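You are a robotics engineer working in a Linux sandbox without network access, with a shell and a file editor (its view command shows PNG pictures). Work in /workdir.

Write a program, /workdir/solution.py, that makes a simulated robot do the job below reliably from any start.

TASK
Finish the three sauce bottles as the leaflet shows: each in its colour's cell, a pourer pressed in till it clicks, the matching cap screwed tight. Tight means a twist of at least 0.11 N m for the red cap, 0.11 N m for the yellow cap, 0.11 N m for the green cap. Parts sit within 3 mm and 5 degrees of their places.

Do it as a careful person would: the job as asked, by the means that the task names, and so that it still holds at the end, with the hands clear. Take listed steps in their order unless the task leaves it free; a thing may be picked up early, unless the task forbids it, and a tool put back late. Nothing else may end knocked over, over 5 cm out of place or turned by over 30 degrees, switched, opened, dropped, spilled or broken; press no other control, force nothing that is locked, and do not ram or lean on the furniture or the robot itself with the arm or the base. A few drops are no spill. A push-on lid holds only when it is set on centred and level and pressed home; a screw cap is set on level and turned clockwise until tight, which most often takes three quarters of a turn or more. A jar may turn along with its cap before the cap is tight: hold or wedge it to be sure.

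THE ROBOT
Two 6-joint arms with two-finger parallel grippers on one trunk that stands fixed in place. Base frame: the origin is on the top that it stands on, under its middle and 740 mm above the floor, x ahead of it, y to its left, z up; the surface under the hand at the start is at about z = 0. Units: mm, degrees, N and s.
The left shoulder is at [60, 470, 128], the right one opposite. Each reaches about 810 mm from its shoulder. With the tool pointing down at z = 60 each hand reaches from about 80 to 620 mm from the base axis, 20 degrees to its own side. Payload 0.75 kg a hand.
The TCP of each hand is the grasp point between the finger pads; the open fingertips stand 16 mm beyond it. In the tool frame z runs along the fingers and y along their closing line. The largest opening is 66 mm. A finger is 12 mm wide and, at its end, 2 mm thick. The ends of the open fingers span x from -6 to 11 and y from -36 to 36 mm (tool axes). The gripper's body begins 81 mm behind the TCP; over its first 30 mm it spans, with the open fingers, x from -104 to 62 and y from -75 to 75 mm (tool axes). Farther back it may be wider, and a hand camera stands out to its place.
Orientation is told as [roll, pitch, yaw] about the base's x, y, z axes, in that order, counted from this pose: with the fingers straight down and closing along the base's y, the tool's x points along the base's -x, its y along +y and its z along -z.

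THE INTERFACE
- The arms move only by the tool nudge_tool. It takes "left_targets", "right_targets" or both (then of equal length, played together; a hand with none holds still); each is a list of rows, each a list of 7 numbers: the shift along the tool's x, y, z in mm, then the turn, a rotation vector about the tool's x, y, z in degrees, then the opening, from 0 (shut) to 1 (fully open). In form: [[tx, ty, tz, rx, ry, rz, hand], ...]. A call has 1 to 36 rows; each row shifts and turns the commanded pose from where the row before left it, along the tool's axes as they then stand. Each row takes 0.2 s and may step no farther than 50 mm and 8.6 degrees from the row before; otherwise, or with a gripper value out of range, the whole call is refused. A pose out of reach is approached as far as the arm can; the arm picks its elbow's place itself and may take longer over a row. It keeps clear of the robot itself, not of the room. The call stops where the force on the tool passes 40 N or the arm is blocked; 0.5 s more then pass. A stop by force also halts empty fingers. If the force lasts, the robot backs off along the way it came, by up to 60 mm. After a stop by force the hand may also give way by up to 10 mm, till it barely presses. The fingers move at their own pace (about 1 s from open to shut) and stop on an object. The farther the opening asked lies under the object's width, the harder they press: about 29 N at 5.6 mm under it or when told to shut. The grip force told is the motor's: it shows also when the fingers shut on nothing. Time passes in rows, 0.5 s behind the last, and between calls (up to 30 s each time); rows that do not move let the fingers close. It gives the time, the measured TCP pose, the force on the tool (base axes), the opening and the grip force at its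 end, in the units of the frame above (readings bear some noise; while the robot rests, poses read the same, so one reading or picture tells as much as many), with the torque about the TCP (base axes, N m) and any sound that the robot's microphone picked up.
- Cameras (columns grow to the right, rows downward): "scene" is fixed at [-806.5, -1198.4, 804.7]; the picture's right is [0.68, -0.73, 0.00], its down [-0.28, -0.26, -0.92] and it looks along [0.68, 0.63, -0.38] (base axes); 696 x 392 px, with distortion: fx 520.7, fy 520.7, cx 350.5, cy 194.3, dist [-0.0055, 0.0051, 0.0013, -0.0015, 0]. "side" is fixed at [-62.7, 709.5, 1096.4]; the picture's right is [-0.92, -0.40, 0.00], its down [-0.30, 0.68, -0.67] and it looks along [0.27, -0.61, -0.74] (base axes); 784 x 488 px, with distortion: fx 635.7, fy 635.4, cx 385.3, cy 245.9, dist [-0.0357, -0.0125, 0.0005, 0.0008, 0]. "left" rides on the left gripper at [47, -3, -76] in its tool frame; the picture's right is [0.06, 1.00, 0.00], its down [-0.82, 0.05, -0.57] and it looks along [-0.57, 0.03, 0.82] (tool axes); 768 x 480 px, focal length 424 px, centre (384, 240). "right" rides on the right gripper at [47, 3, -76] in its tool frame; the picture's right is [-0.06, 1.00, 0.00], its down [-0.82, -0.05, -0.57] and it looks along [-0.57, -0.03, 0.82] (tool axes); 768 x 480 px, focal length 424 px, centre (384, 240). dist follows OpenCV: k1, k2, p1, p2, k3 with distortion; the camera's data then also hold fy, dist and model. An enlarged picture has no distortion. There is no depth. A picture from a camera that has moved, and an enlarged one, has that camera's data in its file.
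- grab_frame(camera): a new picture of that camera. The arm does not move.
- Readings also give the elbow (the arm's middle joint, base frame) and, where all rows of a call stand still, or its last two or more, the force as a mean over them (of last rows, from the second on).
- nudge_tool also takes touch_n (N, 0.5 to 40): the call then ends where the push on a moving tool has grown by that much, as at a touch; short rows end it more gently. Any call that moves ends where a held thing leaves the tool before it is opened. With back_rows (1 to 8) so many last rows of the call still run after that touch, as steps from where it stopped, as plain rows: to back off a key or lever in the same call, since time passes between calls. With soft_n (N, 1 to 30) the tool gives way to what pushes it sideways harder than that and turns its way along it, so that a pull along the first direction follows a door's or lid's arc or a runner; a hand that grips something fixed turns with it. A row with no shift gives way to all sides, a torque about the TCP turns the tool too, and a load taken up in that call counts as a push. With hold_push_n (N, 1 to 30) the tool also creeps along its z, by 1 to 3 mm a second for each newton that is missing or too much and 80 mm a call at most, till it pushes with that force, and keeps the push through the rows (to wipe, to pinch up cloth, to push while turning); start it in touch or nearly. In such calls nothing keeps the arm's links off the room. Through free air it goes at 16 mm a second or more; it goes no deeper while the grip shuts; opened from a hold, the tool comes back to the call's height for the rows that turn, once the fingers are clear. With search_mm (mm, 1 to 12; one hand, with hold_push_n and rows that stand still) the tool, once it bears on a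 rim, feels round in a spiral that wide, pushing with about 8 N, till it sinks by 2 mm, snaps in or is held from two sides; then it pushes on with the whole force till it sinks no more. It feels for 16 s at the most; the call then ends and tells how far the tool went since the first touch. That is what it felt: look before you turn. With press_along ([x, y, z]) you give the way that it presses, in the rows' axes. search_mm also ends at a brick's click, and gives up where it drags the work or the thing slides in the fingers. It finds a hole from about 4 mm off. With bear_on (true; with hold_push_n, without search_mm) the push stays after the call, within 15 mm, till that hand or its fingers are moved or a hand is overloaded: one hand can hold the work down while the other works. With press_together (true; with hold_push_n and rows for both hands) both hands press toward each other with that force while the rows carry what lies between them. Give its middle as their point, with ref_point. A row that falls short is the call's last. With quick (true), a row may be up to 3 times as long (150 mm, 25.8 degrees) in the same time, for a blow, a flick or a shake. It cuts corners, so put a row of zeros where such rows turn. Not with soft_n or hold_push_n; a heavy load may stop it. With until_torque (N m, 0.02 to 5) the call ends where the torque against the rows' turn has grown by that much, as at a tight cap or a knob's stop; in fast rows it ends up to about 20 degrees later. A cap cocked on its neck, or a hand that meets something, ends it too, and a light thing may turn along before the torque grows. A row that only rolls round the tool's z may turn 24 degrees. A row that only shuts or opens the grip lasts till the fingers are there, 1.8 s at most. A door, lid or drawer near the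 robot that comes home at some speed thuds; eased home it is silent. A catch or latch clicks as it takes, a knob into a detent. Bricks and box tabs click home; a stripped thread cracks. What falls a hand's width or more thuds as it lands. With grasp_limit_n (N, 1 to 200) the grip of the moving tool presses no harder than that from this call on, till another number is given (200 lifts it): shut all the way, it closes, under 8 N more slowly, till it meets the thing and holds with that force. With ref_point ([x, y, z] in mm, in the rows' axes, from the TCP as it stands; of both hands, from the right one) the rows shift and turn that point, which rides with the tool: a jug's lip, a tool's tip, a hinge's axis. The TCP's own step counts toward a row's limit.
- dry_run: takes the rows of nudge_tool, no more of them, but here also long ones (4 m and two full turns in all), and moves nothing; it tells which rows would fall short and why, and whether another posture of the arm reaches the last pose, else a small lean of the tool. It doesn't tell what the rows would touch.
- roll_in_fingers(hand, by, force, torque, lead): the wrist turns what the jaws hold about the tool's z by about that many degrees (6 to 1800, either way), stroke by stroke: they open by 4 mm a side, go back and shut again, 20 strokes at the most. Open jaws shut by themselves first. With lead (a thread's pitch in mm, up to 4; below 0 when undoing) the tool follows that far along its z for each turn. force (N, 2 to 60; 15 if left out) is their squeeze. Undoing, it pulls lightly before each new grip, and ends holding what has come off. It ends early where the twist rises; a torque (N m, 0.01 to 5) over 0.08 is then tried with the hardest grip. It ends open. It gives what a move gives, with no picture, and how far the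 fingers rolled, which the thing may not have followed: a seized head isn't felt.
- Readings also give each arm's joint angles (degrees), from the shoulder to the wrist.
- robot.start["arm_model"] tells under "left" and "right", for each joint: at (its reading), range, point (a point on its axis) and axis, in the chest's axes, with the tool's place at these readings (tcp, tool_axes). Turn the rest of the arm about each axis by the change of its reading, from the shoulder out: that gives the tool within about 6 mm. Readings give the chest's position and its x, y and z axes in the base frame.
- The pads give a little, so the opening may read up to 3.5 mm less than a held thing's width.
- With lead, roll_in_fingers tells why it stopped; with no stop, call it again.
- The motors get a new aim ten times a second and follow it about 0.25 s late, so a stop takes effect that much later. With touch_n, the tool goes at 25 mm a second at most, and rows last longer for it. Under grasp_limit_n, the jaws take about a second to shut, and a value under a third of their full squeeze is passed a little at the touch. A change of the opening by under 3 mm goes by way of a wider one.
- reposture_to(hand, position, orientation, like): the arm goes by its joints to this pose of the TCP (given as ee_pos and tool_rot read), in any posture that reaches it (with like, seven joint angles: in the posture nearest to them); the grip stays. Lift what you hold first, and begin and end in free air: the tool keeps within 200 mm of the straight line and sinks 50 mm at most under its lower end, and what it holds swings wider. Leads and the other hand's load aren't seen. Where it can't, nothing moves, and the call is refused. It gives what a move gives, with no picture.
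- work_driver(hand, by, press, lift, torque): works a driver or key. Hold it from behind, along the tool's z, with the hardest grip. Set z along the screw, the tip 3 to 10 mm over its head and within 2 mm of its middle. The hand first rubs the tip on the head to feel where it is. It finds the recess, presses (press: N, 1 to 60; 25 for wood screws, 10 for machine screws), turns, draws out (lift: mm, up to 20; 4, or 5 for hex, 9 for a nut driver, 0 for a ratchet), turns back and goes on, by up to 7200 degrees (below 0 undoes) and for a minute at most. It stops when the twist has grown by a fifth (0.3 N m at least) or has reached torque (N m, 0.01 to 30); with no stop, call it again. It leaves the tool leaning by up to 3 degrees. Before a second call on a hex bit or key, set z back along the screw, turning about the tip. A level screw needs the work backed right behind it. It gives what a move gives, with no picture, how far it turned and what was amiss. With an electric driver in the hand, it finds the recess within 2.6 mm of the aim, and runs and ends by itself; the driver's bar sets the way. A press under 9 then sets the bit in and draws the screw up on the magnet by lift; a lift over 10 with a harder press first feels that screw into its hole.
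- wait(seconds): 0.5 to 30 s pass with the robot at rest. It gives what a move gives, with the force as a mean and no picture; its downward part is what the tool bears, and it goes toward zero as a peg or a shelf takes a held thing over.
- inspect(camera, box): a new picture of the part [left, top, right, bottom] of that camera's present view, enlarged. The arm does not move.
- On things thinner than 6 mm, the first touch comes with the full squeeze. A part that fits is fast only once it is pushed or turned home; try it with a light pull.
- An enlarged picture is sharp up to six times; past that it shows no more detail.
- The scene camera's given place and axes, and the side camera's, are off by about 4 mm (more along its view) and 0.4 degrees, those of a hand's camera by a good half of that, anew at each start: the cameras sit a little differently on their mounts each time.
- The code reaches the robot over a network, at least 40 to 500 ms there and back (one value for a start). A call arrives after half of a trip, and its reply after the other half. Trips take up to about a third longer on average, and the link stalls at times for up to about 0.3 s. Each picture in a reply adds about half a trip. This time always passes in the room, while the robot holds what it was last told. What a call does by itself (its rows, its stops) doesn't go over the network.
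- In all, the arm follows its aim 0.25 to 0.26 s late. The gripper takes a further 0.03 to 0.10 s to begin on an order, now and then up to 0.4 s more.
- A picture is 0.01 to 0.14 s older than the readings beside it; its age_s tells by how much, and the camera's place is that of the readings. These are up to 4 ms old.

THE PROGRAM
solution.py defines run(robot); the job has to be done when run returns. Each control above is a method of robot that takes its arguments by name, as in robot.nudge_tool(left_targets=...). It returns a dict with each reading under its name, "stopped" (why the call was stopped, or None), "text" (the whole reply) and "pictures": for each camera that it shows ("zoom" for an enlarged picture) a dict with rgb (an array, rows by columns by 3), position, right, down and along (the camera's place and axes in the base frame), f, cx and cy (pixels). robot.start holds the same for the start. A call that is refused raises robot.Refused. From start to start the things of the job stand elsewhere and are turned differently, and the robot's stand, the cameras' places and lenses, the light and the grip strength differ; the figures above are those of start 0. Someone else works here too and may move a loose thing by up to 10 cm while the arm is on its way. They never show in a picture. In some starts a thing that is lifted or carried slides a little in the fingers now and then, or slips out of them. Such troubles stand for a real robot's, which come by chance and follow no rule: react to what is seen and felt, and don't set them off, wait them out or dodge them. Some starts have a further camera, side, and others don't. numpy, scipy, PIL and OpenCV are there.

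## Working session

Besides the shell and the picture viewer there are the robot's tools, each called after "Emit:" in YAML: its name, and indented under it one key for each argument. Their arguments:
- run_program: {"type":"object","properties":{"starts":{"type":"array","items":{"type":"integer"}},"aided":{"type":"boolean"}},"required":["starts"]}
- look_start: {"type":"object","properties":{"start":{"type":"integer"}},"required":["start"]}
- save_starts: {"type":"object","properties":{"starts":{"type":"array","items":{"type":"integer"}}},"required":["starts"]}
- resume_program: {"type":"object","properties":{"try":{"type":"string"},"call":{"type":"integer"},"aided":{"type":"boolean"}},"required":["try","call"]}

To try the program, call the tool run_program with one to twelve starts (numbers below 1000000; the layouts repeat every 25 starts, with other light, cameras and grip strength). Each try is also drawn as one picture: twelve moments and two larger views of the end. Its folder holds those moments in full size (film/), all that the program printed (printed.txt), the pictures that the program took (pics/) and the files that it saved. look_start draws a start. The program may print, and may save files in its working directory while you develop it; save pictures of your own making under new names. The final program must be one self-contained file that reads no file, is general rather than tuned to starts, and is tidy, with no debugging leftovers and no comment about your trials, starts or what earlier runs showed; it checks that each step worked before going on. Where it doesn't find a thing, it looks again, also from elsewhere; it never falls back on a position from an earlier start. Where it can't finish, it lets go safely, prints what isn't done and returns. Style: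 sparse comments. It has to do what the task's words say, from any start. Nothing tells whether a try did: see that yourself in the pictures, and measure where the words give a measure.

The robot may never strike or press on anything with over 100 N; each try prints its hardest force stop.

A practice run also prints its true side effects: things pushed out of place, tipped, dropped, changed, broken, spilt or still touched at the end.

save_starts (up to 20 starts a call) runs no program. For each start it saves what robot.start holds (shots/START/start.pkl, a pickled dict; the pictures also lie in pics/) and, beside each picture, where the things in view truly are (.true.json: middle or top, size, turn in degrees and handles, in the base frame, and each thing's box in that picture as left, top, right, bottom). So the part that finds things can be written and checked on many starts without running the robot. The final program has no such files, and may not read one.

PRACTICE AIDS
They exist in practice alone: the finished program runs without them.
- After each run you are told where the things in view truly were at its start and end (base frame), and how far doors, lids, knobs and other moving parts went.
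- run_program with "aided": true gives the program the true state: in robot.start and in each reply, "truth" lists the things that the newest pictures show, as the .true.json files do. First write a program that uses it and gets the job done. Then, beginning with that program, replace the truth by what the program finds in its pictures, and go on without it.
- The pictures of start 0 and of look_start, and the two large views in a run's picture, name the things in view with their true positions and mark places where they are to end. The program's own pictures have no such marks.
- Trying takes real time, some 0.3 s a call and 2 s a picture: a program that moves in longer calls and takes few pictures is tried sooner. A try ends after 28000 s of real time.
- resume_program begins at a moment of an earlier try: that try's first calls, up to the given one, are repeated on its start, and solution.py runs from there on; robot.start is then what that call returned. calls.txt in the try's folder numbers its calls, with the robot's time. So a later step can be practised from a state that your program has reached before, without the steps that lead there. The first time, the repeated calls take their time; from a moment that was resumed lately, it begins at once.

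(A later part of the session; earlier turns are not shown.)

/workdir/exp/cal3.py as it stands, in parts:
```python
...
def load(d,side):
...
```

```bash
cd /workdir; cut -c1-420 runs/006_start4/out.txt; ls runs/006_start4; cat runs/006_start4/printed.txt | tail
```

```text
  1   >> nudge_tool None | left joints allow a turn about the tool's z of: [190.0, -150.0]
  2   >> nudge_tool None | right joints allow a turn about the tool's z of: [150.0, -190.0]
  3   >> nudge_tool None | left joints allow a turn about the tool's z of: [170.0, -170.0]
  5   >> nudge_tool None | left joints allow a turn about the tool's z of: [260.0, -80.0]
  7   >> nudge_tool None | left joints allow a turn about the tool's z of: [160.0, -180.0]
  9   >> nudge_tool None | left joints allow a turn about the tool's z of: [80.0, -260.0]
 11   >> nudge_tool None | left joints allow a turn about the tool's z of: [150.0, -200.0]
 13   >> nudge_tool None | left joints allow a turn about the tool's z of: [170.0, -170.0]
 15   >> nudge_tool None | left joints allow a turn about the tool's z of: [190.0, -150.0]
 15 left fingers [-1.81 -0.92 -0.5 ] tool offset [1.22 0.97 0.96] bias [0.18 0.08 0.  ]
 16   >> nudge_tool None | right joints allow a turn about the tool's z of: [170.0, -170.0]
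 18   >> nudge_tool None | right joints allow a turn about the tool's z of: [260.0, -80.0]
 20   >> nudge_tool None | right joints allow a turn about the tool's z of: [160.0, -190.0]
 22   >> nudge_tool None | right joints allow a turn about the tool's z of: [80.0, -270.0]
 24   >> nudge_tool None | right joints allow a turn about the tool's z of: [150.0, -200.0]
 26   >> nudge_tool None | right joints allow a turn about the tool's z of: [170.0, -170.0]
 28   >> nudge_tool None | right joints allow a turn about the tool's z of: [150.0, -190.0]
 28 right fingers [ 1.95 -1.36  1.84] tool offset [-3.13  1.34 -2.39] bias [1.06 0.29 1.23]
 29   >> nudge_tool None | left joints allow a turn about the tool's z of: [210.0, -210.0]
 31   >> nudge_tool None | left joints allow a turn about the tool's z of: [210.0, -130.0]
 33   >> nudge_tool None | left joints allow a turn about the tool's z of: [140.0, -200.0]
 34 fit bottle [ 4.77 -0.28 -0.16 -0.16 -0.44  0.38] 165 0.6790123456790124 [0.16 0.12 0.27 0.14 0.18 0.5 ] 0.0004650081842022878
 35   >> nudge_tool None | left joints allow a turn about the tool's z of: [140.0, -200.0]
 36   >> nudge_tool None | left joints allow a turn about the tool's z of: [140.0, -200.0]
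 36 settle pre True 0 from [-0.69  0.02  4.72  0.05 -0.08 -0.44] to [-0.69  0.02  4.72  0.05 -0.08 -0.44]
 37   >> nudge_tool None | left joints allow a turn about the tool's z of: [140.0, -200.0]
 38   >> nudge_tool None | left joints allow a turn about the tool's z of: [140.0, -200.0]
 38 settle grasp True 1 from [-0.77  0.31 -0.29 -0.04  0.12  0.15] to [-0.05 -0.09 -0.78 -0.13  0.06 -0.04]
 39   >> nudge_tool None | left joints allow a turn about the tool's z of: [140.0, -200.0]
 39 gap 41.5
 40   >> nudge_tool None | left joints allow a turn about the tool's z of: [140.0, -200.0]
 41 inhand bottle [ 1.78 -0.04 68.49] [ 0.08 -0.33 -0.74  0.37 -0.    0.16] 45 0.42857142857142855 [0.12 0.15 0.16 0.15 0.17 0.54]
 42   >> nudge_tool None | left joints allow a turn about the tool's z of: [170.0, -170.0]
 43   >> nudge_tool None | left joints allow a turn about the tool's z of: [170.0, -170.0]
 44   >> nudge_tool None | left joints allow a turn about the tool's z of: [170.0, -170.0]
 44 settle hover True 1 from [-0.15  0.09 -5.68  1.43  0.25 -0.13] to [-0.42  0.89  0.05 -0.37 -0.05 -0.14]
 45 inhand bottle [-1.83  2.5  67.61] [-3.61  2.53 -0.88 -1.67 -3.07 -1.01] 46 0.45098039215686275 [0.18 0.22 0.17 0.16 0.24 0.55]
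 46   >> nudge_tool None | left joints allow a turn about the tool's z of: [170.0, -170.0]
 47   >> nudge_tool None | left joints allow a turn about the tool's z of: [170.0, -170.0]
 48   >> nudge_tool None | left joints allow a turn about the tool's z of: [170.0, -170.0]
 49   >> nudge_tool None | left joints allow a turn about the tool's z of: [170.0, -170.0]
 50   >> nudge_tool None | left joints allow a turn about the tool's z of: [170.0, -170.0]
 51   >> nudge_tool None | left joints allow a turn about the tool's z of: [170.0, -170.0]
 52   >> nudge_tool None | left joints allow a turn about the tool's z of: [170.0, -170.0]
 53   >> nudge_tool None | left joints allow a turn about the tool's z of: [170.0, -170.0]
 53 settle entry False 8 from [-0.41  0.84 11.09 -0.37 -0.05 -0.14] to [ 0.67 -1.18 -2.41  0.29 -0.46 -0.4 ]
 54   >> nudge_tool None | left joints allow a turn about the tool's z of: [170.0, -170.0]
 54 down -4 [ 0.39 -0.14 -5.64  0.2   0.14  0.05] [  9.8 -22.4   0. ]
 55   >> nudge_tool None | left joints allow a turn about the tool's z of: [170.0, -170.0]
 55 down -12 [  0.29   0.34 -12.14   0.05  -0.02   0.21] [  9.  -23.4   0.8]
 56   >> nudge_tool None | left joints allow a turn about the tool's z of: [170.0, -170.0]
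 56 down -20 [  0.21   0.41 -20.33  -0.24  -0.13  -0.02] [  6.5 -16.3   0.2]
 57   >> nudge_tool None | left joints allow a turn about the tool's z of: [170.0, -170.0]
 57 down -28 [  0.21   0.58 -28.35   0.06  -0.03   0.31] [-3.2  7.6 -1.3]
 58   >> nudge_tool None | left joints allow a turn about the tool's z of: [170.0, -170.0]
 58 down -34 [  0.11   0.07 -33.46   0.34   0.06   0.22] [1.  0.7 9.9]
 59   >> nudge_tool None | left joints allow a turn about the tool's z of: [170.0, -170.0]
 59 down -40 [  0.43   0.16 -33.63  -0.35  -0.19  -0.63] [ 3.9 -8.2 19.5]
 60   >> nudge_tool None | left joints allow a turn about the tool's z of: [170.0, -170.0]
 60 down -46 [  0.76  -0.73 -33.6   -1.07  -0.54  -0.49] [ 1.7 -3.2 28.8]
 61   >> nudge_tool None | left joints allow a turn about the tool's z of: [170.0, -170.0]
 62   >> nudge_tool None | left joints allow a turn about the tool's z of: [170.0, -170.0]
 63   >> nudge_tool None | left joints allow a turn about the tool's z of: [170.0, -170.0]
 64   >> nudge_tool None | left joints allow a turn about the tool's z of: [170.0, -170.0]
 65 cal left incell [ 0.03  0.03 -0.36 -0.01 -0.08  0.01] 98
 66   >> nudge_tool None | left joints allow a turn about the tool's z of: [190.0, -160.0]
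 67 cal left incell [ 0.06  0.07  0.09 -0.04  0.02  0.01] 127
 68   >> nudge_tool None | left joints allow a turn about the tool's z of: [160.0, -180.0]
 69 cal left incell [ 0.1   0.08  0.06 -0.01 -0.05 -0.  ] 128
 69 fit incell [ 1.29  0.86  3.52  0.55 -0.43  0.17] 99 0.526595744680851 [0.24 0.33 0.24 0.38 0.33 0.65] -0.11432192259210991
 69 in caddy [-1.34 -0.46 12.52]
 70   >> nudge_tool None | left joints allow a turn about the tool's z of: [190.0, -150.0]
 71   >> nudge_tool None | right joints allow a turn about the tool's z of: [170.0, -180.0]
 73   >> nudge_tool None | right joints allow a turn about the tool's z of: [180.0, -160.0]
 74 unreachable [410.42  19.91  92.4 ]
 74 fit pourer [ 0.62 -0.48  1.57  1.56 -0.84 -1.21] 59 0.7468354430379747 [0.16 0.24 0.31 1.31 1.12 7.12] 0.16897506141295784
 74 unreachable [440.48  21.83  89.07]
 75   >> nudge_tool None | right joints allow a turn about the tool's z of: [180.0, -170.0]
 75 settle pre False 0 from [  1.61 -25.49  29.25  13.05   6.78   1.52] to [  1.61 -25.49  29.25  13.05   6.78   1.52]
 75 settle grasp False 0 from [  1.61 -25.49  44.25  13.05   6.78   1.52] to [  1.61 -25.49  44.25  13.05   6.78   1.52]
 76   >> nudge_tool None | right joints allow a turn about the tool's z of: [180.0, -170.0]
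 76 gap 0.0
 77   >> nudge_tool None | right joints allow a turn about the tool's z of: [180.0, -170.0]
 78 no inhand fit
 79   >> nudge_tool None | right joints allow a turn about the tool's z of: [170.0, -170.0]
 80   >> nudge_tool None | right joints allow a turn about the tool's z of: [170.0, -170.0]
 81   >> nudge_tool None | right joints allow a turn about the tool's z of: [170.0, -170.0]
 82   >> nudge_tool None | right joints allow a turn about the tool's z of: [170.0, -170.0]
 83   >> nudge_tool None | right joints allow a turn about the tool's z of: [170.0, -170.0]
 84   >> nudge_tool None | right joints allow a turn about the tool's z of: [170.0, -170.0]
 85   >> nudge_tool None | right joints allow a turn about the tool's z of: [170.0, -170.0]
 86   >> nudge_tool None | right joints allow a turn about the tool's z of: [170.0, -170.0]
 87   >> nudge_tool None | right joints allow a turn about the tool's z of: [170.0, -170.0]
 87 settle hover False 8 from [-4.22 -4.17 18.09 -1.45  0.14  0.15] to [-3.6   0.52 -3.78 -0.33  0.17  0.31]
 88 no inhand fit
 89   >> nudge_tool None | right joints allow a turn about the tool's z of: [170.0, -170.0]
 90   >> nudge_tool None | right joints allow a turn about the tool's z of: [170.0, -170.0]
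 91   >> nudge_tool None | right joints allow a turn about the tool's z of: [170.0, -170.0]
 92   >> nudge_tool None | right joints allow a turn about the tool's z of: [170.0, -170.0]
 93   >> nudge_tool None | right joints allow a turn about the tool's z of: [170.0, -170.0]
 94   >> nudge_tool None | right joints allow a turn about the tool's z of: [170.0, -170.0]
 95   >> nudge_tool None | right joints allow a turn about the tool's z of: [170.0, -170.0]
 96   >> nudge_tool None | right joints allow a turn about the tool's z of: [170.0, -170.0]
 96 settle entry False 8 from [-3.66  0.42  8.28 -0.33  0.17  0.31] to [ 1.66 -1.21  2.11  0.23 -0.31 -0.01]
 97   >> nudge_tool None | right joints allow a turn about the tool's z of: [170.0, -170.0]
 97 down -1 [-2.09 -0.01 -4.47 -0.05 -0.19 -0.02] [1.8 1.9 4.2]
 98   >> nudge_tool None | right joints allow a turn about the tool's z of: [170.0, -170.0]
 98 down -4 [-2.09 -0.1  -5.26 -0.14 -0.15 -0.02] [-4.9 -8.4 -1.7]
 99   >> nudge_tool None | right joints allow a turn about the tool's z of: [170.0, -170.0]
 99 down -7 [ 1.76  0.1  -9.14 -0.1   0.18 -0.12] [ -4.1 -10.2  -0.5]
100   >> nudge_tool None | right joints allow a turn about the tool's z of: [170.0, -170.0]
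100 push 5 [  3.38   2.99 -29.67   0.45  -0.08  -0.15] [0.2 2.8 5.8] [-0.45, 0.23, 4.46]
101   >> nudge_tool None | right joints allow a turn about the tool's z of: [170.0, -170.0]
101 push 12 [  4.28   3.77 -42.53   1.17  -0.43  -0.18] [ 0.5  1.  14.6] [1.67, 4.43, 14.44]
102   >> nudge_tool None | right joints allow a turn about the tool's z of: [170.0, -170.0]
102 push 20 [  4.28   3.86 -42.6    1.94  -0.68  -0.09] [ 2.3  4.8 27.3] [1.77, 5.15, 24.72]
103   >> nudge_tool None | right joints allow a turn about the tool's z of: [170.0, -170.0]
103 push 30 [  4.69   4.75 -42.48   2.85  -1.1    0.  ] [ 0.2  2.1 36.6] [0.89, 3.34, 34.23]
104   >> nudge_tool None | right hand out of reach, approached as far as the arm can: row 1 (row 1: the arm can't take that pose from this posture; short by 0.0 mm and 4.0 degrees) / right joints allow a turn about the tool's z of: [170.0, -170.0]
105   >> nudge_tool None | right joints allow a turn about the tool's z of: [170.0, -170.0]
105 lag [  0.03   2.78 -10.64   0.1    8.78   0.05]
106   >> nudge_tool None | right joints allow a turn about the tool's z of: [170.0, -170.0]
107   >> nudge_tool None | right joints allow a turn about the tool's z of: [170.0, -170.0]
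109   >> nudge_tool None | right joints allow a turn about the tool's z of: [190.0, -150.0]
110 cal right seated [ 0.03 -0.23 -0.2   0.13 -0.04 -0.05] 94
111   >> nudge_tool None | right joints allow a turn about the tool's z of: [150.0, -190.0]
112 cal right seated [ 0.3  -0.14  0.14 -0.02 -0.07 -0.03] 122
112 fit seated [-2.59  0.44 -6.88  0.58  0.79  2.68] 26 0.21666666666666667 [0.21 0.33 0.37 2.29 1.54 7.25] 0.008083342003999176
113   >> nudge_tool None | right joints allow a turn about the tool's z of: [150.0, -190.0]
114   >> nudge_tool None | right hand out of reach, approached as far as the arm can: row 10 (row 10: the arm would meet the robot's body; short by 4.0 mm and 1.0 degrees) / right joints allow a turn about the tool's z of: [30.0, -40.0]
116   >> nudge_tool None | right joints allow a turn about the tool's z of: [210.0, -130.0]
118   >> nudge_tool None | right joints allow a turn about the tool's z of: [140.0, -210.0]
119 fit cap [-2.68 -0.52 -0.32 -1.67  2.52 -5.34] 115 0.6497175141242938 [0.12 0.12 0.16 0.55 0.53 3.85] 0.20597733390335074
120   >> nudge_tool None | right joints allow a turn about the tool's z of: [170.0, -170.0]
121   >> nudge_tool None | right joints allow a turn about the tool's z of: [170.0, -170.0]
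122   >> nudge_tool None | right joints allow a turn about the tool's z of: [170.0, -170.0]
123   >> nudge_tool None | right joints allow a turn about the tool's z of: [170.0, -170.0]
124   >> nudge_tool None | right joints allow a turn about the tool's z of: [170.0, -170.0]
125   >> nudge_tool None | right joints allow a turn about the tool's z of: [170.0, -170.0]
126   >> nudge_tool None | right joints allow a turn about the tool's z of: [170.0, -170.0]
127   >> nudge_tool None | right joints allow a turn about the tool's z of: [170.0, -170.0]
128   >> nudge_tool None | right joints allow a turn about the tool's z of: [170.0, -170.0]
129   >> nudge_tool None | right joints allow a turn about the tool's z of: [170.0, -170.0]
129 settle pre False 8 from [  0.1    0.66 -16.66   1.98  -1.07  -0.55] to [-4.56 -6.94 -1.81 -0.6   0.76 -0.53]
130   >> nudge_tool stopped in row 3 (right hand): the force on the tool passed its limit at 85 N (the readings are from after the stop); the commanded pose is now the measured one | right joints allow a turn about the tool's z of: [170.0, -170.0] / stops so far: 1, the hardest at 85 N / stopped in row 3 (right hand): the force on the tool passed its limit at 85 N (the readings are from after the stop); the commanded
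131   >> nudge_tool None | right joints allow a turn about the tool's z of: [170.0, -170.0] / stops so far: 1, the hardest at 85 N
132   >> nudge_tool None | right joints allow a turn about the tool's z of: [170.0, -170.0] / stops so far: 1, the hardest at 85 N
132 settle grasp True 3 from [-4.56 -6.94 23.19 -0.6   0.76 -0.53] to [ 0.33  0.26  0.06 -0.01 -0.2  -0.18]
133   >> nudge_tool None | right joints allow a turn about the tool's z of: [170.0, -170.0] / stops so far: 1, the hardest at 85 N
133 gap 30.3
134   >> nudge_tool None | right joints allow a turn about the tool's z of: [170.0, -170.0] / stops so far: 1, the hardest at 85 N
135 inhand cap [ 0.38  0.   27.5 ] [-0.37 -0.12 -2.38  0.32 -1.12 -0.13] 55 0.9821428571428571 [0.45 0.42 0.92 1.14 1.1  2.29]
136   >> nudge_tool None | right joints allow a turn about the tool's z of: [170.0, -170.0] / stops so far: 1, the hardest at 85 N
137   >> nudge_tool None | right joints allow a turn about the tool's z of: [170.0, -170.0] / stops so far: 1, the hardest at 85 N
138   >> nudge_tool None | right joints allow a turn about the tool's z of: [170.0, -170.0] / stops so far: 1, the hardest at 85 N
138 settle hover True 2 from [-2.92  1.08 13.26 -0.15  0.01  0.48] to [ 0.3  -0.45 -1.93 -0.43  0.13 -0.34]
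139 inhand cap [ 0.31 -0.04 27.81] [-0.07 -0.04  0.3  -0.14  0.76 -0.02] 42 0.75 [0.32 0.56 0.96 1.48 0.8  2.42]
140   >> nudge_tool None | right joints allow a turn about the tool's z of: [170.0, -170.0] / stops so far: 1, the hardest at 85 N
141   >> nudge_tool None | right joints allow a turn about the tool's z of: [170.0, -170.0] / stops so far: 1, the hardest at 85 N
142   >> nudge_tool None | right joints allow a turn about the tool's z of: [170.0, -170.0] / stops so far: 1, the hardest at 85 N
143   >> nudge_tool None | right joints allow a turn about the tool's z of: [170.0, -170.0] / stops so far: 1, the hardest at 85 N
144   >> nudge_tool None | right joints allow a turn about the tool's z of: [170.0, -170.0] / stops so far: 1, the hardest at 85 N
145   >> nudge_tool None | right joints allow a turn about the tool's z of: [170.0, -170.0] / stops so far: 1, the hardest at 85 N
146   >> nudge_tool None | right joints allow a turn about the tool's z of: [170.0, -170.0] / stops so far: 1, the hardest at 85 N
147   >> nudge_tool None | right joints allow a turn about the tool's z of: [170.0, -170.0] / stops so far: 1, the hardest at 85 N
147 settle entry False 8 from [ 0.39 -0.55 15.1  -0.43  0.13 -0.34] to [-0.54  0.36 -4.69 -0.26  0.5  -0.16]
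148   >> nudge_tool None | right joints allow a turn about the tool's z of: [170.0, -170.0] / stops so far: 1, the hardest at 85 N
148 down 2 [ 0.45 -0.56  0.45 -0.1  -0.35  0.21] [ 7.7 22.1  3.3]
149   >> nudge_tool None | right joints allow a turn about the tool's z of: [170.0, -170.0] / stops so far: 1, the hardest at 85 N
149 down -2 [ 0.55 -0.77 -0.75 -0.1  -0.35  0.01] [ 6.1 16.4  4. ]
150   >> nudge_tool None | right joints allow a turn about the tool's z of: [170.0, -170.0] / stops so far: 1, the hardest at 85 N
150 down -6 [ 0.05 -0.56 -4.85  0.07 -0.22 -0.29] [1.3 3.5 1.5]
151   >> nudge_tool None | right joints allow a turn about the tool's z of: [170.0, -170.0] / stops so far: 1, the hardest at 85 N
151 down -10 [ 0.83 -0.05 -7.36  0.39 -0.02  0.01] [ 3.8 10.6 16.1]
152   >> nudge_tool None | right joints allow a turn about the tool's z of: [170.0, -170.0] / stops so far: 1, the hardest at 85 N
152 down -14 [ 0.16  0.43 -7.6   0.57 -0.56 -0.01] [ 5.1 10.3 22.4]
153   >> nudge_tool None | right joints allow a turn about the tool's z of: [170.0, -170.0] / stops so far: 1, the hardest at 85 N
153 push [ 0.06  0.13 -7.79  0.35 -0.57 -0.01] [-1.1 -4.3  8. ]
154   >> roll_in_fingers the arm has no room for the strokes | stops so far: 1, the hardest at 85 N / fingers rolled: 153.0 / strokes: 5 / stopped: the arm has no room for the strokes
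154 roll [  -0.9    -3.44   -2.72   -0.3    -1.35 -173.16] 30.3 [0.39, -0.18, 0.01]
155   >> nudge_tool None | right joints allow a turn about the tool's z of: [0.0, -350.0] / stops so far: 1, the hardest at 85 N
156   >> nudge_tool None | right joints allow a turn about the tool's z of: [0.0, -350.0] / stops so far: 1, the hardest at 85 N
156 lag [ 0.11  0.01 -0.04 -0.01  0.13  0.01]
157   >> nudge_tool None | right joints allow a turn about the tool's z of: [0.0, -350.0] / stops so far: 1, the hardest at 85 N
158   >> nudge_tool None | right joints allow a turn about the tool's z of: [170.0, -180.0] / stops so far: 1, the hardest at 85 N
160   >> nudge_tool None | right joints allow a turn about the tool's z of: [190.0, -160.0] / stops so far: 1, the hardest at 85 N
162   >> nudge_tool None | right joints allow a turn about the tool's z of: [160.0, -180.0] / stops so far: 1, the hardest at 85 N
163 cal right screwed [ 0.17  0.15 -0.23 -0.09 -0.09 -0.02] 112
163 fit screwed [ 0.21 -0.6   5.18 -0.76 -0.12 -4.53] 172 0.8472906403940886 [0.08 0.11 0.15 0.45 0.37 2.82] 0.3108029208500192
164   >> nudge_tool None | right joints allow a turn about the tool's z of: [150.0, -190.0] / stops so far: 1, the hardest at 85 N
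calls.txt
film
film.png
log.pkl
out.txt
pics
printed.txt
solution.py
z034_bottle.jpg
z041_bottle_held.jpg
z045_bottle_held.jpg
z069_incell.jpg
z074_pourer.jpg
z112_seated.jpg
z119_cap.jpg
z135_cap_held.jpg
z139_cap_held.jpg
z163_screwed.jpg
```

View /workdir/runs/006_start4/film.png

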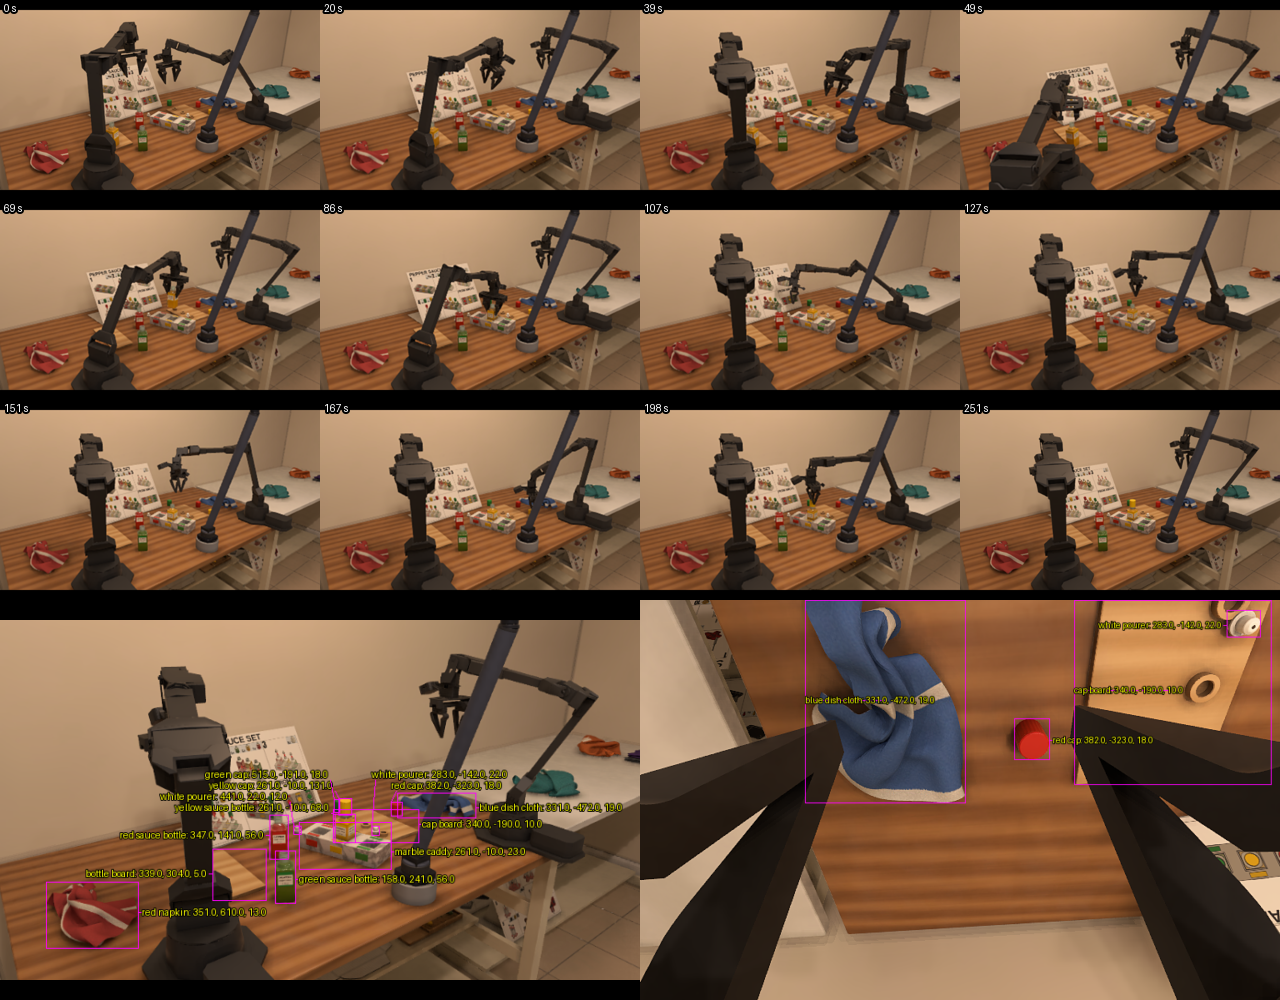

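```bash
cd /workdir; export OMP_NUM_THREADS=1; cat > exp/lag2.py <<'E'
import pickle,sys,numpy as np
np.set_printoptions(linewidth=220,suppress=True,precision=2,formatter={'float':lambda x:'%6.2f'%x})
o,cad,calls=pickle.load(open(sys.argv[1]+'/log.pkl','rb'))
lo,hi=float(sys.argv[2]),float(sys.argv[3])
for i,(name,kw,before,after,clock) in enumerate(calls[:-1]):
    if name!='nudge_tool' or not lo<=clock<=hi: continue
    k=int('right_targets' in kw); q0,c0=before[k]; q1=after[k]; c1=calls[i+1][2][k][1]; q1=calls[i+1][2][k][0]
    print('%5.1f %d n%2d'%(clock,k,len(kw[('left','right')[k]+'_targets'])),'q',q1[1:3].round(),'dq',(q1-q0)[:5],'lag',(c1-q1)[:5])
E
sed -n '43,54p;119,155p' runs/006_start4/calls.txt | cut -c1-60 | tr '\n' ';'; python3 exp/lag2.py runs/006_start4 0 999 | sed -n '20,125p'
```

```text
43 70.3 s nudge_tool;44 71.3 s nudge_tool;45 71.3 s grab_frame;46 72.4 s nudge_tool;47 73.4 s nudge_tool;48 74.4 s nudge_tool;49 75.3 s nudge_tool;50 76.3 s nudge_tool;51 77.2 s nudge_tool;52 78.2 s nudge_tool;53 79.2 s nudge_tool;54 80.1 s nudge_tool;119 163.9 s grab_frame;120 165.5 s nudge_tool;121 166.4 s nudge_tool;122 167.4 s nudge_tool;123 168.4 s nudge_tool;124 169.3 s nudge_tool;125 170.5 s nudge_tool;126 171.4 s nudge_tool;127 172.4 s nudge_tool;128 173.6 s nudge_tool;129 174.5 s nudge_tool;130 175.8 s nudge_tool;131 176.8 s nudge_tool;132 177.7 s nudge_tool;133 179.3 s nudge_tool;134 181.7 s nudge_tool;135 181.7 s grab_frame;136 184.1 s nudge_tool;137 185.0 s nudge_tool;138 186.0 s nudge_tool;139 186.0 s grab_frame;140 187.1 s nudge_tool;141 188.1 s nudge_tool;142 189.0 s nudge_tool;143 190.0 s nudge_tool;144 190.9 s nudge_tool;145 191.9 s nudge_tool;146 192.9 s nudge_tool;147 193.8 s nudge_tool;148 194.6 s nudge_tool;149 195.6 s nudge_tool;150 196.7 s nudge_tool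;151 197.9 s nudge_tool;152 199.2 s nudge_tool;153 201.4 s nudge_tool;154 234.2 s roll_in_fingers;155 235.2 s nudge_tool; 55.9 0 n 5 q [-24.00 121.00] dq [-27.31   7.77   0.37  16.03 -10.68] lag [ -0.34   0.72   0.38   0.41  -0.27]
 57.4 0 n 5 q [-22.00 128.00] dq [ -0.09   1.86   7.38   0.22  -9.22] lag [  0.06   0.85   0.34   0.32  -0.23]
 59.4 0 n 7 q [-16.00 137.00] dq [  0.26   5.74   8.70  -0.20 -14.34] lag [  0.21   0.92   0.37   0.19  -0.31]
 60.4 0 n 2 q [-16.00 137.00] dq [  0.06   0.15  -0.03  -0.05  -0.22] lag [ -0.32   0.85  -0.55   0.36  -0.09]
 61.9 0 n 3 q [-16.00 137.00] dq [ -0.18   0.27  -0.25  -0.00  -0.02] lag [ -0.14   0.58  -0.31   0.36  -0.07]
 65.3 0 n14 q [-24.00 117.00] dq [ -0.15  -8.83 -19.32   0.33  27.84] lag [ -0.08  -0.83  -0.63   0.19   0.20]
 68.8 0 n13 q [ 38.00  43.00] dq [-32.94  61.99 -74.18   0.52  13.25] lag [  0.06  -0.10  -0.39  -0.19  -0.09]
 70.3 0 n 5 q [ 37.00  55.00] dq [  0.21  -0.55  11.61  -0.10 -10.49] lag [  0.37  -2.77   0.85  -0.50  -0.71]
 71.3 0 n 2 q [ 35.00  57.00] dq [  0.15  -1.92   2.26  -0.39  -2.12] lag [  0.34  -2.18  -0.15  -0.41   0.08]
 72.4 0 n 2 q [ 36.00  58.00] dq [ -0.33   1.25   0.83   0.47  -0.90] lag [  0.08   0.01   0.50  -0.20  -0.59]
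 73.4 0 n 2 q [ 36.00  58.00] dq [  0.23  -0.01   0.29  -0.32  -0.67] lag [  0.30  -1.78   0.25  -0.26  -0.25]
 74.4 0 n 2 q [ 36.00  58.00] dq [  0.03  -0.16  -0.05   0.01   0.30] lag [  0.34  -2.30  -0.65  -0.26   0.31]
 75.3 0 n 2 q [ 36.00  57.00] dq [  0.11  -0.03  -1.14  -0.13   0.78] lag [  0.28  -2.79   0.20  -0.20  -0.47]
 76.3 0 n 2 q [ 36.00  58.00] dq [ -0.32  -0.61   0.80   0.47  -0.81] lag [  0.03  -2.68   0.58  -0.22  -0.41]
 77.2 0 n 2 q [ 36.00  58.00] dq [  0.27   0.85   0.20  -0.41   0.46] lag [  0.20  -0.03   0.52  -0.21  -0.12]
 78.2 0 n 2 q [ 36.00  57.00] dq [ -0.18  -0.09  -0.72  -0.05  -0.09] lag [ -0.07  -1.75   0.21  -0.16  -0.57]
 79.2 0 n 2 q [ 36.00  58.00] dq [ -0.03  -0.02   0.30   0.60  -0.32] lag [  0.41  -2.38   0.81  -0.36  -0.61]
 80.1 0 n 2 q [ 36.00  59.00] dq [  0.24  -0.00   1.38  -0.59  -1.24] lag [  0.36  -2.70   1.05  -0.30  -0.77]
 81.1 0 n 2 q [ 36.00  61.00] dq [ -0.02  -0.13   1.47   0.09  -1.54] lag [  0.17  -2.69   1.01  -0.18  -0.78]
 82.0 0 n 2 q [ 36.00  62.00] dq [ -0.00  -0.03   1.64  -0.00  -1.91] lag [  0.07  -1.64   0.44  -0.23  -0.22]
 83.0 0 n 2 q [ 37.00  63.00] dq [  0.00   0.51   0.65   0.02  -0.84] lag [ -0.03   0.14   0.33  -0.29  -0.23]
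 84.0 0 n 2 q [ 37.00  63.00] dq [ -0.04   0.55   0.02   0.02  -0.27] lag [ -0.08   0.35   1.05  -0.36  -0.94]
 84.9 0 n 2 q [ 37.00  64.00] dq [  0.05  -0.59   1.08  -0.03  -1.23] lag [ -0.07   0.97   1.23  -0.40  -1.32]
 86.3 0 n 4 q [ 36.00  65.00] dq [ -0.02  -0.42   0.75   0.05  -1.13] lag [ -0.17   2.27   1.33  -0.49  -1.52]
 87.5 0 n 2 q [ 38.00  65.00] dq [ -0.01   1.61   0.74  -0.00  -1.02] lag [ -0.16   0.65   0.59  -0.49  -0.49]
 90.2 0 n11 q [ 37.00  49.00] dq [ -0.32  -1.23 -16.23  -0.23  17.96] lag [  0.05  -0.89  -0.77  -0.36   0.48]
 91.2 0 n 1 q [ 37.00  47.00] dq [  0.01   0.14  -1.70  -0.01   1.37] lag [  0.04  -1.02   0.92  -0.35  -0.89]
 93.2 0 n 7 q [ -3.00 112.00] dq [  0.31 -40.17  64.61   0.28 -59.79] lag [  0.30  -1.28   0.39  -0.35  -0.43]
 95.4 0 n 7 q [ 22.00  70.00] dq [-13.65  25.22 -42.35  21.96  48.15] lag [  0.16   0.24  -0.23  -0.27  -0.06]
 97.6 0 n 7 q [ 27.00  59.00] dq [ 23.28   4.83 -10.45 -37.90   7.69] lag [  0.32  -0.25   0.72  -0.33  -0.63]
101.0 0 n12 q [-28.00 106.00] dq [ 38.83 -54.11  46.98  15.13   8.49] lag [ -0.21  -0.74   0.62   0.69   0.29]
104.6 1 n15 q [ 25.00  92.00] dq [ 35.09  55.06 -15.53  -2.92 -72.65] lag [ -0.07   0.94  -0.65   0.17  -0.30]
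106.7 1 n 7 q [ 51.00  39.00] dq [-10.87  25.88 -52.84  23.02  56.33] lag [ -0.16   0.84  -0.78   0.08   0.31]
108.0 1 n 2 q [ 58.00  26.00] dq [  3.61   7.09 -12.70  -7.66   6.70] lag [  0.03   1.10  -1.45  -0.11   0.40]
110.0 1 n 3 q [ 59.00  27.00] dq [ -0.01   1.03   1.19  -0.02  -1.05] lag [  0.04   0.07  -2.63  -0.10   1.45]
110.8 1 n 1 q [ 59.00  28.00] dq [  0.01  -0.10   0.19  -0.00  -0.08] lag [  0.03   0.18  -2.82  -0.09   1.53]
112.9 1 n 7 q [ 27.00  54.00] dq [ 20.59 -32.08  26.60 -14.44  10.37] lag [ -0.20  -1.13  -0.32   0.25   0.69]
113.8 1 n 2 q [ 27.00  59.00] dq [ -0.23  -0.55   5.06   0.28  -5.62] lag [ -0.44  -1.10  -0.50   0.43   0.25]
114.8 1 n 2 q [ 27.00  59.00] dq [ -0.22   0.07  -0.46   0.10   0.39] lag [ -0.44   0.63  -0.99   0.52   0.40]
115.7 1 n 2 q [ 27.00  58.00] dq [  0.02  -0.01  -0.25  -0.00   0.26] lag [ -0.45   0.74  -1.24   0.60   0.27]
116.7 1 n 2 q [ 27.00  58.00] dq [ -0.05  -0.02  -0.45   0.37  -0.54] lag [ -0.40   1.02  -1.03   0.34   0.15]
117.7 1 n 2 q [ 27.00  59.00] dq [  0.32   0.18   1.12  -0.55   0.12] lag [ -0.06   1.13  -0.47   0.09   0.57]
118.6 1 n 2 q [ 27.00  59.00] dq [ -0.06  -0.11   0.02   0.10   0.18] lag [ -0.45  -1.21  -1.41   0.34   0.73]
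119.8 1 n 2 q [ 27.00  58.00] dq [ -0.39  -0.07  -1.32   0.17   0.48] lag [ -0.33   0.66  -1.11   0.37   0.37]
120.7 1 n 2 q [ 27.00  59.00] dq [  0.57   0.09   1.14   0.02  -0.73] lag [ -0.18   0.84  -0.31   0.35   0.10]
121.8 1 n 2 q [ 27.00  61.00] dq [ -0.09   0.02   2.33  -0.09  -2.14] lag [ -0.54  -1.45  -0.02   0.45  -0.19]
122.8 1 n 2 q [ 26.00  61.00] dq [ -0.43  -0.40   0.12   0.09  -0.23] lag [ -0.48  -1.39  -1.03   0.43   0.58]
123.7 1 n 2 q [ 26.00  61.00] dq [  0.39  -0.01  -0.32   0.10   0.13] lag [ -0.06   0.77  -1.38   0.33   0.81]
124.7 1 n 2 q [ 26.00  61.00] dq [ -0.07  -0.04  -0.02  -0.60   0.08] lag [ -0.44   1.20  -1.63   0.31   0.91]
125.7 1 n 2 q [ 27.00  60.00] dq [ -0.25   0.45  -0.66   0.21   0.41] lag [ -0.44   1.18  -1.29   0.59   0.60]
126.6 1 n 2 q [ 27.00  61.00] dq [  0.45   0.01   1.02   0.31  -0.54] lag [ -0.18  -1.45  -0.16   0.55  -0.03]
127.6 1 n 2 q [ 26.00  61.00] dq [ -0.14  -0.45  -0.18   0.09   0.12] lag [ -0.49  -1.35  -0.88   0.46   0.38]
128.6 1 n 2 q [ 26.00  61.00] dq [ -0.43  -0.10  -0.24  -0.31  -0.05] lag [ -0.38   0.91  -1.16   0.01   0.54]
129.9 1 n 4 q [ 26.00  63.00] dq [  0.46   0.08   1.69  -0.00  -1.47] lag [ -0.21   1.15  -0.56   0.39   0.54]
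130.9 1 n 2 q [ 26.00  63.00] dq [ -0.01   0.06   0.06   0.00  -0.01] lag [ -0.55   1.32  -1.07   0.58   0.81]
131.9 1 n 2 q [ 27.00  63.00] dq [ -0.54   0.47  -0.03   0.31  -0.36] lag [ -0.31   1.00  -0.72   0.46  -0.07]
134.0 1 n 8 q [ 27.00  66.00] dq [ -0.03   0.40   3.28  -0.02  -4.28] lag [  0.00   0.00   0.00   0.00   0.00]
136.2 1 n 8 q [ 27.00  69.00] dq [ -0.05  -0.15   2.72  -0.02  -3.37] lag [  0.00   0.00   0.00   0.00   0.00]
138.3 1 n 8 q [ 26.00  70.00] dq [ -0.03  -0.59   0.99   0.09  -1.21] lag [  0.00   0.00   0.00   0.00   0.00]
140.5 1 n 8 q [ 26.00  71.00] dq [  0.01  -0.54   0.89  -0.02  -1.35] lag [  0.00   0.00   0.00   0.00   0.00]
142.5 1 n 2 q [ 26.00  71.00] dq [  0.01  -0.06   0.08  -0.00  -0.12] lag [ -0.01   0.06  -0.08   0.00   0.12]
144.9 1 n 9 q [ 25.00  62.00] dq [  0.56  -0.39  -8.65  -0.45  11.66] lag [  0.03   2.78 -10.64   0.10   8.78]
146.2 1 n 1 q [ 26.00  62.00] dq [ -0.01   0.18  -0.35   0.01   0.47] lag [  0.04   2.60 -10.28   0.09   8.30]
148.4 1 n 8 q [ -3.00 115.00] dq [  0.53 -28.22  53.21   0.11 -60.03] lag [ -0.03  -2.57  -5.46  -0.07   7.19]
150.7 1 n 8 q [ 18.00  75.00] dq [-13.10  20.73 -39.90  22.41  51.79] lag [  0.14   1.44  -8.40  -0.23   7.00]
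152.9 1 n 7 q [ 22.00  66.00] dq [ 22.09   3.80  -9.42 -38.17   5.42] lag [ -0.06   2.59 -10.35   0.06   8.18]
156.3 1 n12 q [-29.00 115.00] dq [-57.95 -50.89  48.95  17.00  12.05] lag [  1.55   0.68  -7.99  -0.80   7.37]
158.9 1 n12 q [-48.00 169.00] dq [ 28.11 -19.29  54.64  -1.19 -77.86] lag [  2.60  -6.79  -4.83  -2.23  10.82]
161.3 1 n 8 q [-16.00 138.00] dq [-28.98  32.23 -30.86  26.98  44.32] lag [  1.18  -3.23  -4.63  -1.65   6.86]
163.8 1 n 9 q [-18.00 135.00] dq [ 48.00  -2.03  -3.27 -46.58 -10.07] lag [  1.70  -3.62  -4.79   0.56   6.87]
165.5 1 n 4 q [-10.00 132.00] dq [-19.73   8.14  -3.22  20.52   2.57] lag [  0.88  -2.74  -4.38  -0.26   7.27]
166.4 1 n 2 q [ -8.00 139.00] dq [  0.74   2.13   7.00  -0.06 -13.83] lag [  1.26  -3.88  -2.85  -1.04   7.10]
167.4 1 n 2 q [ -8.00 137.00] dq [  0.34  -0.04  -1.66  -0.96   5.63] lag [  1.29  -5.04  -4.06  -0.86   7.71]
168.4 1 n 2 q [ -9.00 136.00] dq [  0.22  -1.36  -1.21   0.93   0.94] lag [  1.11  -5.01  -4.07  -0.57   7.37]
169.3 1 n 2 q [ -5.00 135.00] dq [ -1.49   4.50  -0.50  -0.38  -7.69] lag [  1.08  -3.76  -3.56  -0.94   7.08]
170.5 1 n 3 q [ -7.00 139.00] dq [  1.11  -2.40   3.93  -0.68   6.59] lag [  1.28  -5.66  -2.98  -0.62   7.84]
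171.4 1 n 2 q [-10.00 137.00] dq [ -0.03  -2.67  -2.17   1.49   1.09] lag [  1.50  -4.90  -4.24  -1.00   7.51]
172.4 1 n 2 q [ -5.00 136.00] dq [  0.53   4.75  -1.70  -1.52  -7.60] lag [  1.23  -3.44  -3.80  -0.65   7.00]
173.6 1 n 3 q [ -7.00 139.00] dq [ -1.83  -1.73   3.75   1.43   6.44] lag [  1.29  -5.69  -2.86  -0.91   7.82]
174.5 1 n 2 q [-10.00 137.00] dq [  1.07  -2.88  -2.22  -0.91   1.32] lag [  1.75  -5.06  -3.95  -1.08   7.32]
175.8 1 n 3 q [ -3.00 140.00] dq [  0.47   6.25   2.55   0.00 -10.00] lag [  0.00   0.00   0.00   0.00   0.00]
176.8 1 n 2 q [ -5.00 138.00] dq [ -0.17  -1.95  -1.18  -0.25   3.24] lag [ -0.08  -1.20  -0.74  -0.13   0.64]
177.7 1 n 2 q [ -5.00 138.00] dq [  0.25   0.05  -0.29  -0.16   0.25] lag [  0.12   0.55  -0.74   0.03   0.75]
179.3 1 n 3 q [ -5.00 138.00] dq [ -0.02   0.23  -0.30   0.03   0.36] lag [  0.14   0.32  -0.45  -0.00   0.39]
181.7 1 n 9 q [-21.00 117.00] dq [  0.33 -15.50 -21.30   0.12  36.51] lag [ -0.39  -0.90  -0.92   0.32   0.43]
184.1 1 n 8 q [ 30.00  55.00] dq [ 20.16  50.43 -62.02   0.03  11.88] lag [ -0.13   0.55  -1.17   0.37   0.59]
185.0 1 n 2 q [ 30.00  58.00] dq [ -0.25   0.34   3.56   0.03  -3.30] lag [ -0.35  -1.94   0.00   0.35   0.12]
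186.0 1 n 2 q [ 30.00  58.00] dq [ -0.17  -0.39  -0.57  -0.02   0.67] lag [ -0.30  -2.40  -0.32   0.37  -0.01]
187.1 1 n 2 q [ 29.00  61.00] dq [  0.38  -0.75   3.82  -0.03  -3.77] lag [ -0.11  -2.02   0.14   0.40  -0.09]
188.1 1 n 2 q [ 30.00  61.00] dq [ -0.24   0.74  -0.46  -0.06   0.52] lag [ -0.32   0.17  -0.29   0.54  -0.07]
189.0 1 n 2 q [ 30.00  61.00] dq [ -0.06   0.03   0.05   0.00  -0.08] lag [ -0.37  -1.65   0.55   0.70  -0.53]
190.0 1 n 2 q [ 30.00  62.00] dq [ -0.10  -0.06   0.65   0.19  -0.80] lag [ -0.30  -2.15   0.09   0.68  -0.04]
190.9 1 n 2 q [ 29.00  61.00] dq [  0.39  -0.54  -0.30   0.09   0.43] lag [ -0.10  -2.11  -0.69   0.59   0.38]
191.9 1 n 2 q [ 30.00  61.00] dq [ -0.37   0.52  -0.58  -0.59   0.59] lag [ -0.18   0.22  -0.35   0.26  -0.11]
192.9 1 n 2 q [ 30.00  61.00] dq [  0.35   0.07   0.17  -0.01  -0.23] lag [ -0.08  -1.65   0.62   0.71  -0.52]
193.8 1 n 2 q [ 30.00  61.00] dq [ -0.37   0.02   0.37   0.81  -0.44] lag [ -0.15  -2.22   0.41   0.39  -0.33]
194.6 1 n 1 q [ 29.00  63.00] dq [  0.14  -0.49   1.37  -0.71  -1.35] lag [ -0.02  -2.12   0.02   0.16   0.08]
195.6 1 n 2 q [ 29.00  63.00] dq [ -0.02  -0.02   0.27  -0.01  -0.24] lag [ -0.28  -1.53   0.47   0.56  -0.39]
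196.7 1 n 3 q [ 29.00  64.00] dq [ -0.01  -0.04   0.85   0.19  -0.92] lag [ -0.32  -0.66   0.30   0.74  -0.30]
197.9 1 n 3 q [ 29.00  64.00] dq [ -0.18   0.04   0.42   0.31  -0.67] lag [ -0.18   0.53   0.55   0.61  -0.26]
199.2 1 n 4 q [ 29.00  65.00] dq [  0.26  -0.26   0.49  -0.43  -0.61] lag [  0.12   1.20   0.77   0.51  -0.38]
201.4 1 n 8 q [ 29.00  65.00] dq [  0.03   0.09  -0.12  -0.09   0.23] lag [  0.00   0.00   0.00   0.00   0.00]
235.2 1 n 1 q [ 30.00  62.00] dq [ -0.10   0.06  -0.11   0.00   0.04] lag [  0.10  -0.06   0.11  -0.00  -0.04]
236.0 1 n 1 q [ 30.00  62.00] dq [ -0.01  -0.07   0.14   0.01  -0.17] lag [  0.11   0.01  -0.04  -0.01   0.13]
236.9 1 n 1 q [ 30.00  62.00] dq [ -0.01   0.00   0.02   0.01  -0.12] lag [  0.12   0.01  -0.05  -0.02   0.24]
242.8 1 n26 q [ -4.00 109.00] dq [  1.16 -34.25  47.22  -2.23 -48.85] lag [ -0.54  -0.92   0.14   1.58  -0.19]
```

```bash
cd /workdir; cat > solution.py <<'E'
import numpy as np
def run(robot):
    f=open('out.txt','w')
    def go(rows,tag,**kw):
        r=robot.nudge_tool(right_targets=rows,**kw)
        extra=[l for l in r['text'].split('\n') if not l.startswith(('left','right','clock','chest','stops so'))]
        print(tag,r['right_ee_pos'],r['right_tool_rot'],r['right_force'],r['right_ft_torque'],r['right_finger_gap'],r['right_gripper_force'],r['right_joint angles'][6],extra,file=f,flush=True)
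        return r
    print(robot.start.keys(),file=f)
    go([[0,0,0,0,0,0,0]],'start')
    for i in range(4): go([[0,0,0,0,0,-20,0]]*2,'back')
    total=0
    for stroke in range(3):
        for i in range(16):
            r=go([[0,0,.04,0,0,5,0]]*4,'turn %d'%(total+20)); total+=20
            if abs(r['right_ft_torque'][2])>.12: break
        else:
            go([[0,0,0,0,0,0,.62]]*2+[[0,0,0,0,0,-20,.62]]*16+[[0,0,0,0,0,0,0]]*2,'regrip'); continue
        break
    for i in range(25):
        r=go([[0,0,0,0,0,1.5,0]]*2,'tight %d'%(3*i+3))
    go([[0,0,0,0,0,0,.7]]*2+[[0,0,-10,0,0,0,.7]]*6,'off')
    robot.grab_frame(camera='right')
E
```

```text
(no output)
```

Emit:
resume_program:
  try: "006_start4"
  call: 153
  aided: true

```text
start 4: the program ran to its end; ended at 314 s after 83 calls; force stops 1, the hardest at 60 N; side effects: none; picture: runs/007_start4/film.png
truly, at the start (base frame, mm): marble caddy middle [261.0, -10.0, 23.0], turned -159.0 degrees; red sauce bottle middle [347.0, 141.0, 56.0], turned -119.0 degrees; yellow sauce bottle middle [249.0, 340.0, 66.0], turned -62.0 degrees; green sauce bottle middle [158.0, 241.0, 56.0], turned -30.0 degrees; white pourer middle [441.0, 22.0, 12.0], turned 136.0 degrees; red cap middle [382.0, -323.0, 18.0], turned -7.0 degrees; white pourer middle [427.0, 116.0, 12.0], turned -168.0 degrees; yellow cap middle [239.0, -286.0, 18.0], turned -90.0 degrees; white pourer middle [283.0, -142.0, 22.0], turned 72.0 degrees; green cap middle [515.0, -191.0, 18.0], turned 139.0 degrees; cap board middle [340.0, -190.0, 10.0], turned -90.0 degrees; pepper sauce leaflet middle [594.0, 84.0, 133.0], turned -85.0 degrees; bottle board middle [339.0, 304.0, 5.0], turned -91.0 degrees
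truly, at the end (base frame, mm): marble caddy middle [255.0, -14.0, 23.0], turned -159.0 degrees; red sauce bottle middle [347.0, 141.0, 56.0], turned -119.0 degrees; yellow sauce bottle middle [255.0, -14.0, 68.0], turned -69.0 degrees; green sauce bottle middle [158.0, 241.0, 56.0], turned -30.0 degrees; white pourer middle [441.0, 22.0, 12.0], turned 136.0 degrees; red cap middle [382.0, -323.0, 18.0], turned -7.0 degrees; white pourer middle [427.0, 116.0, 12.0], turned -168.0 degrees; yellow cap middle [255.0, -14.0, 128.0], turned -145.0 degrees; white pourer middle [283.0, -142.0, 22.0], turned 72.0 degrees; green cap middle [515.0, -191.0, 18.0], turned 139.0 degrees; cap board middle [340.0, -190.0, 10.0], turned -90.0 degrees; bottle board middle [339.0, 304.0, 5.0], turned -91.0 degrees; pepper sauce leaflet middle [594.0, 84.0, 133.0], turned -85.0 degrees; red napkin middle [351.0, 610.0, 13.0]
truly, parts that move: white praline box lid flap turns from 90 (shut) to 0 (open) degrees: 0 at the start, 0 to 0 on the way, 0 at the end
```

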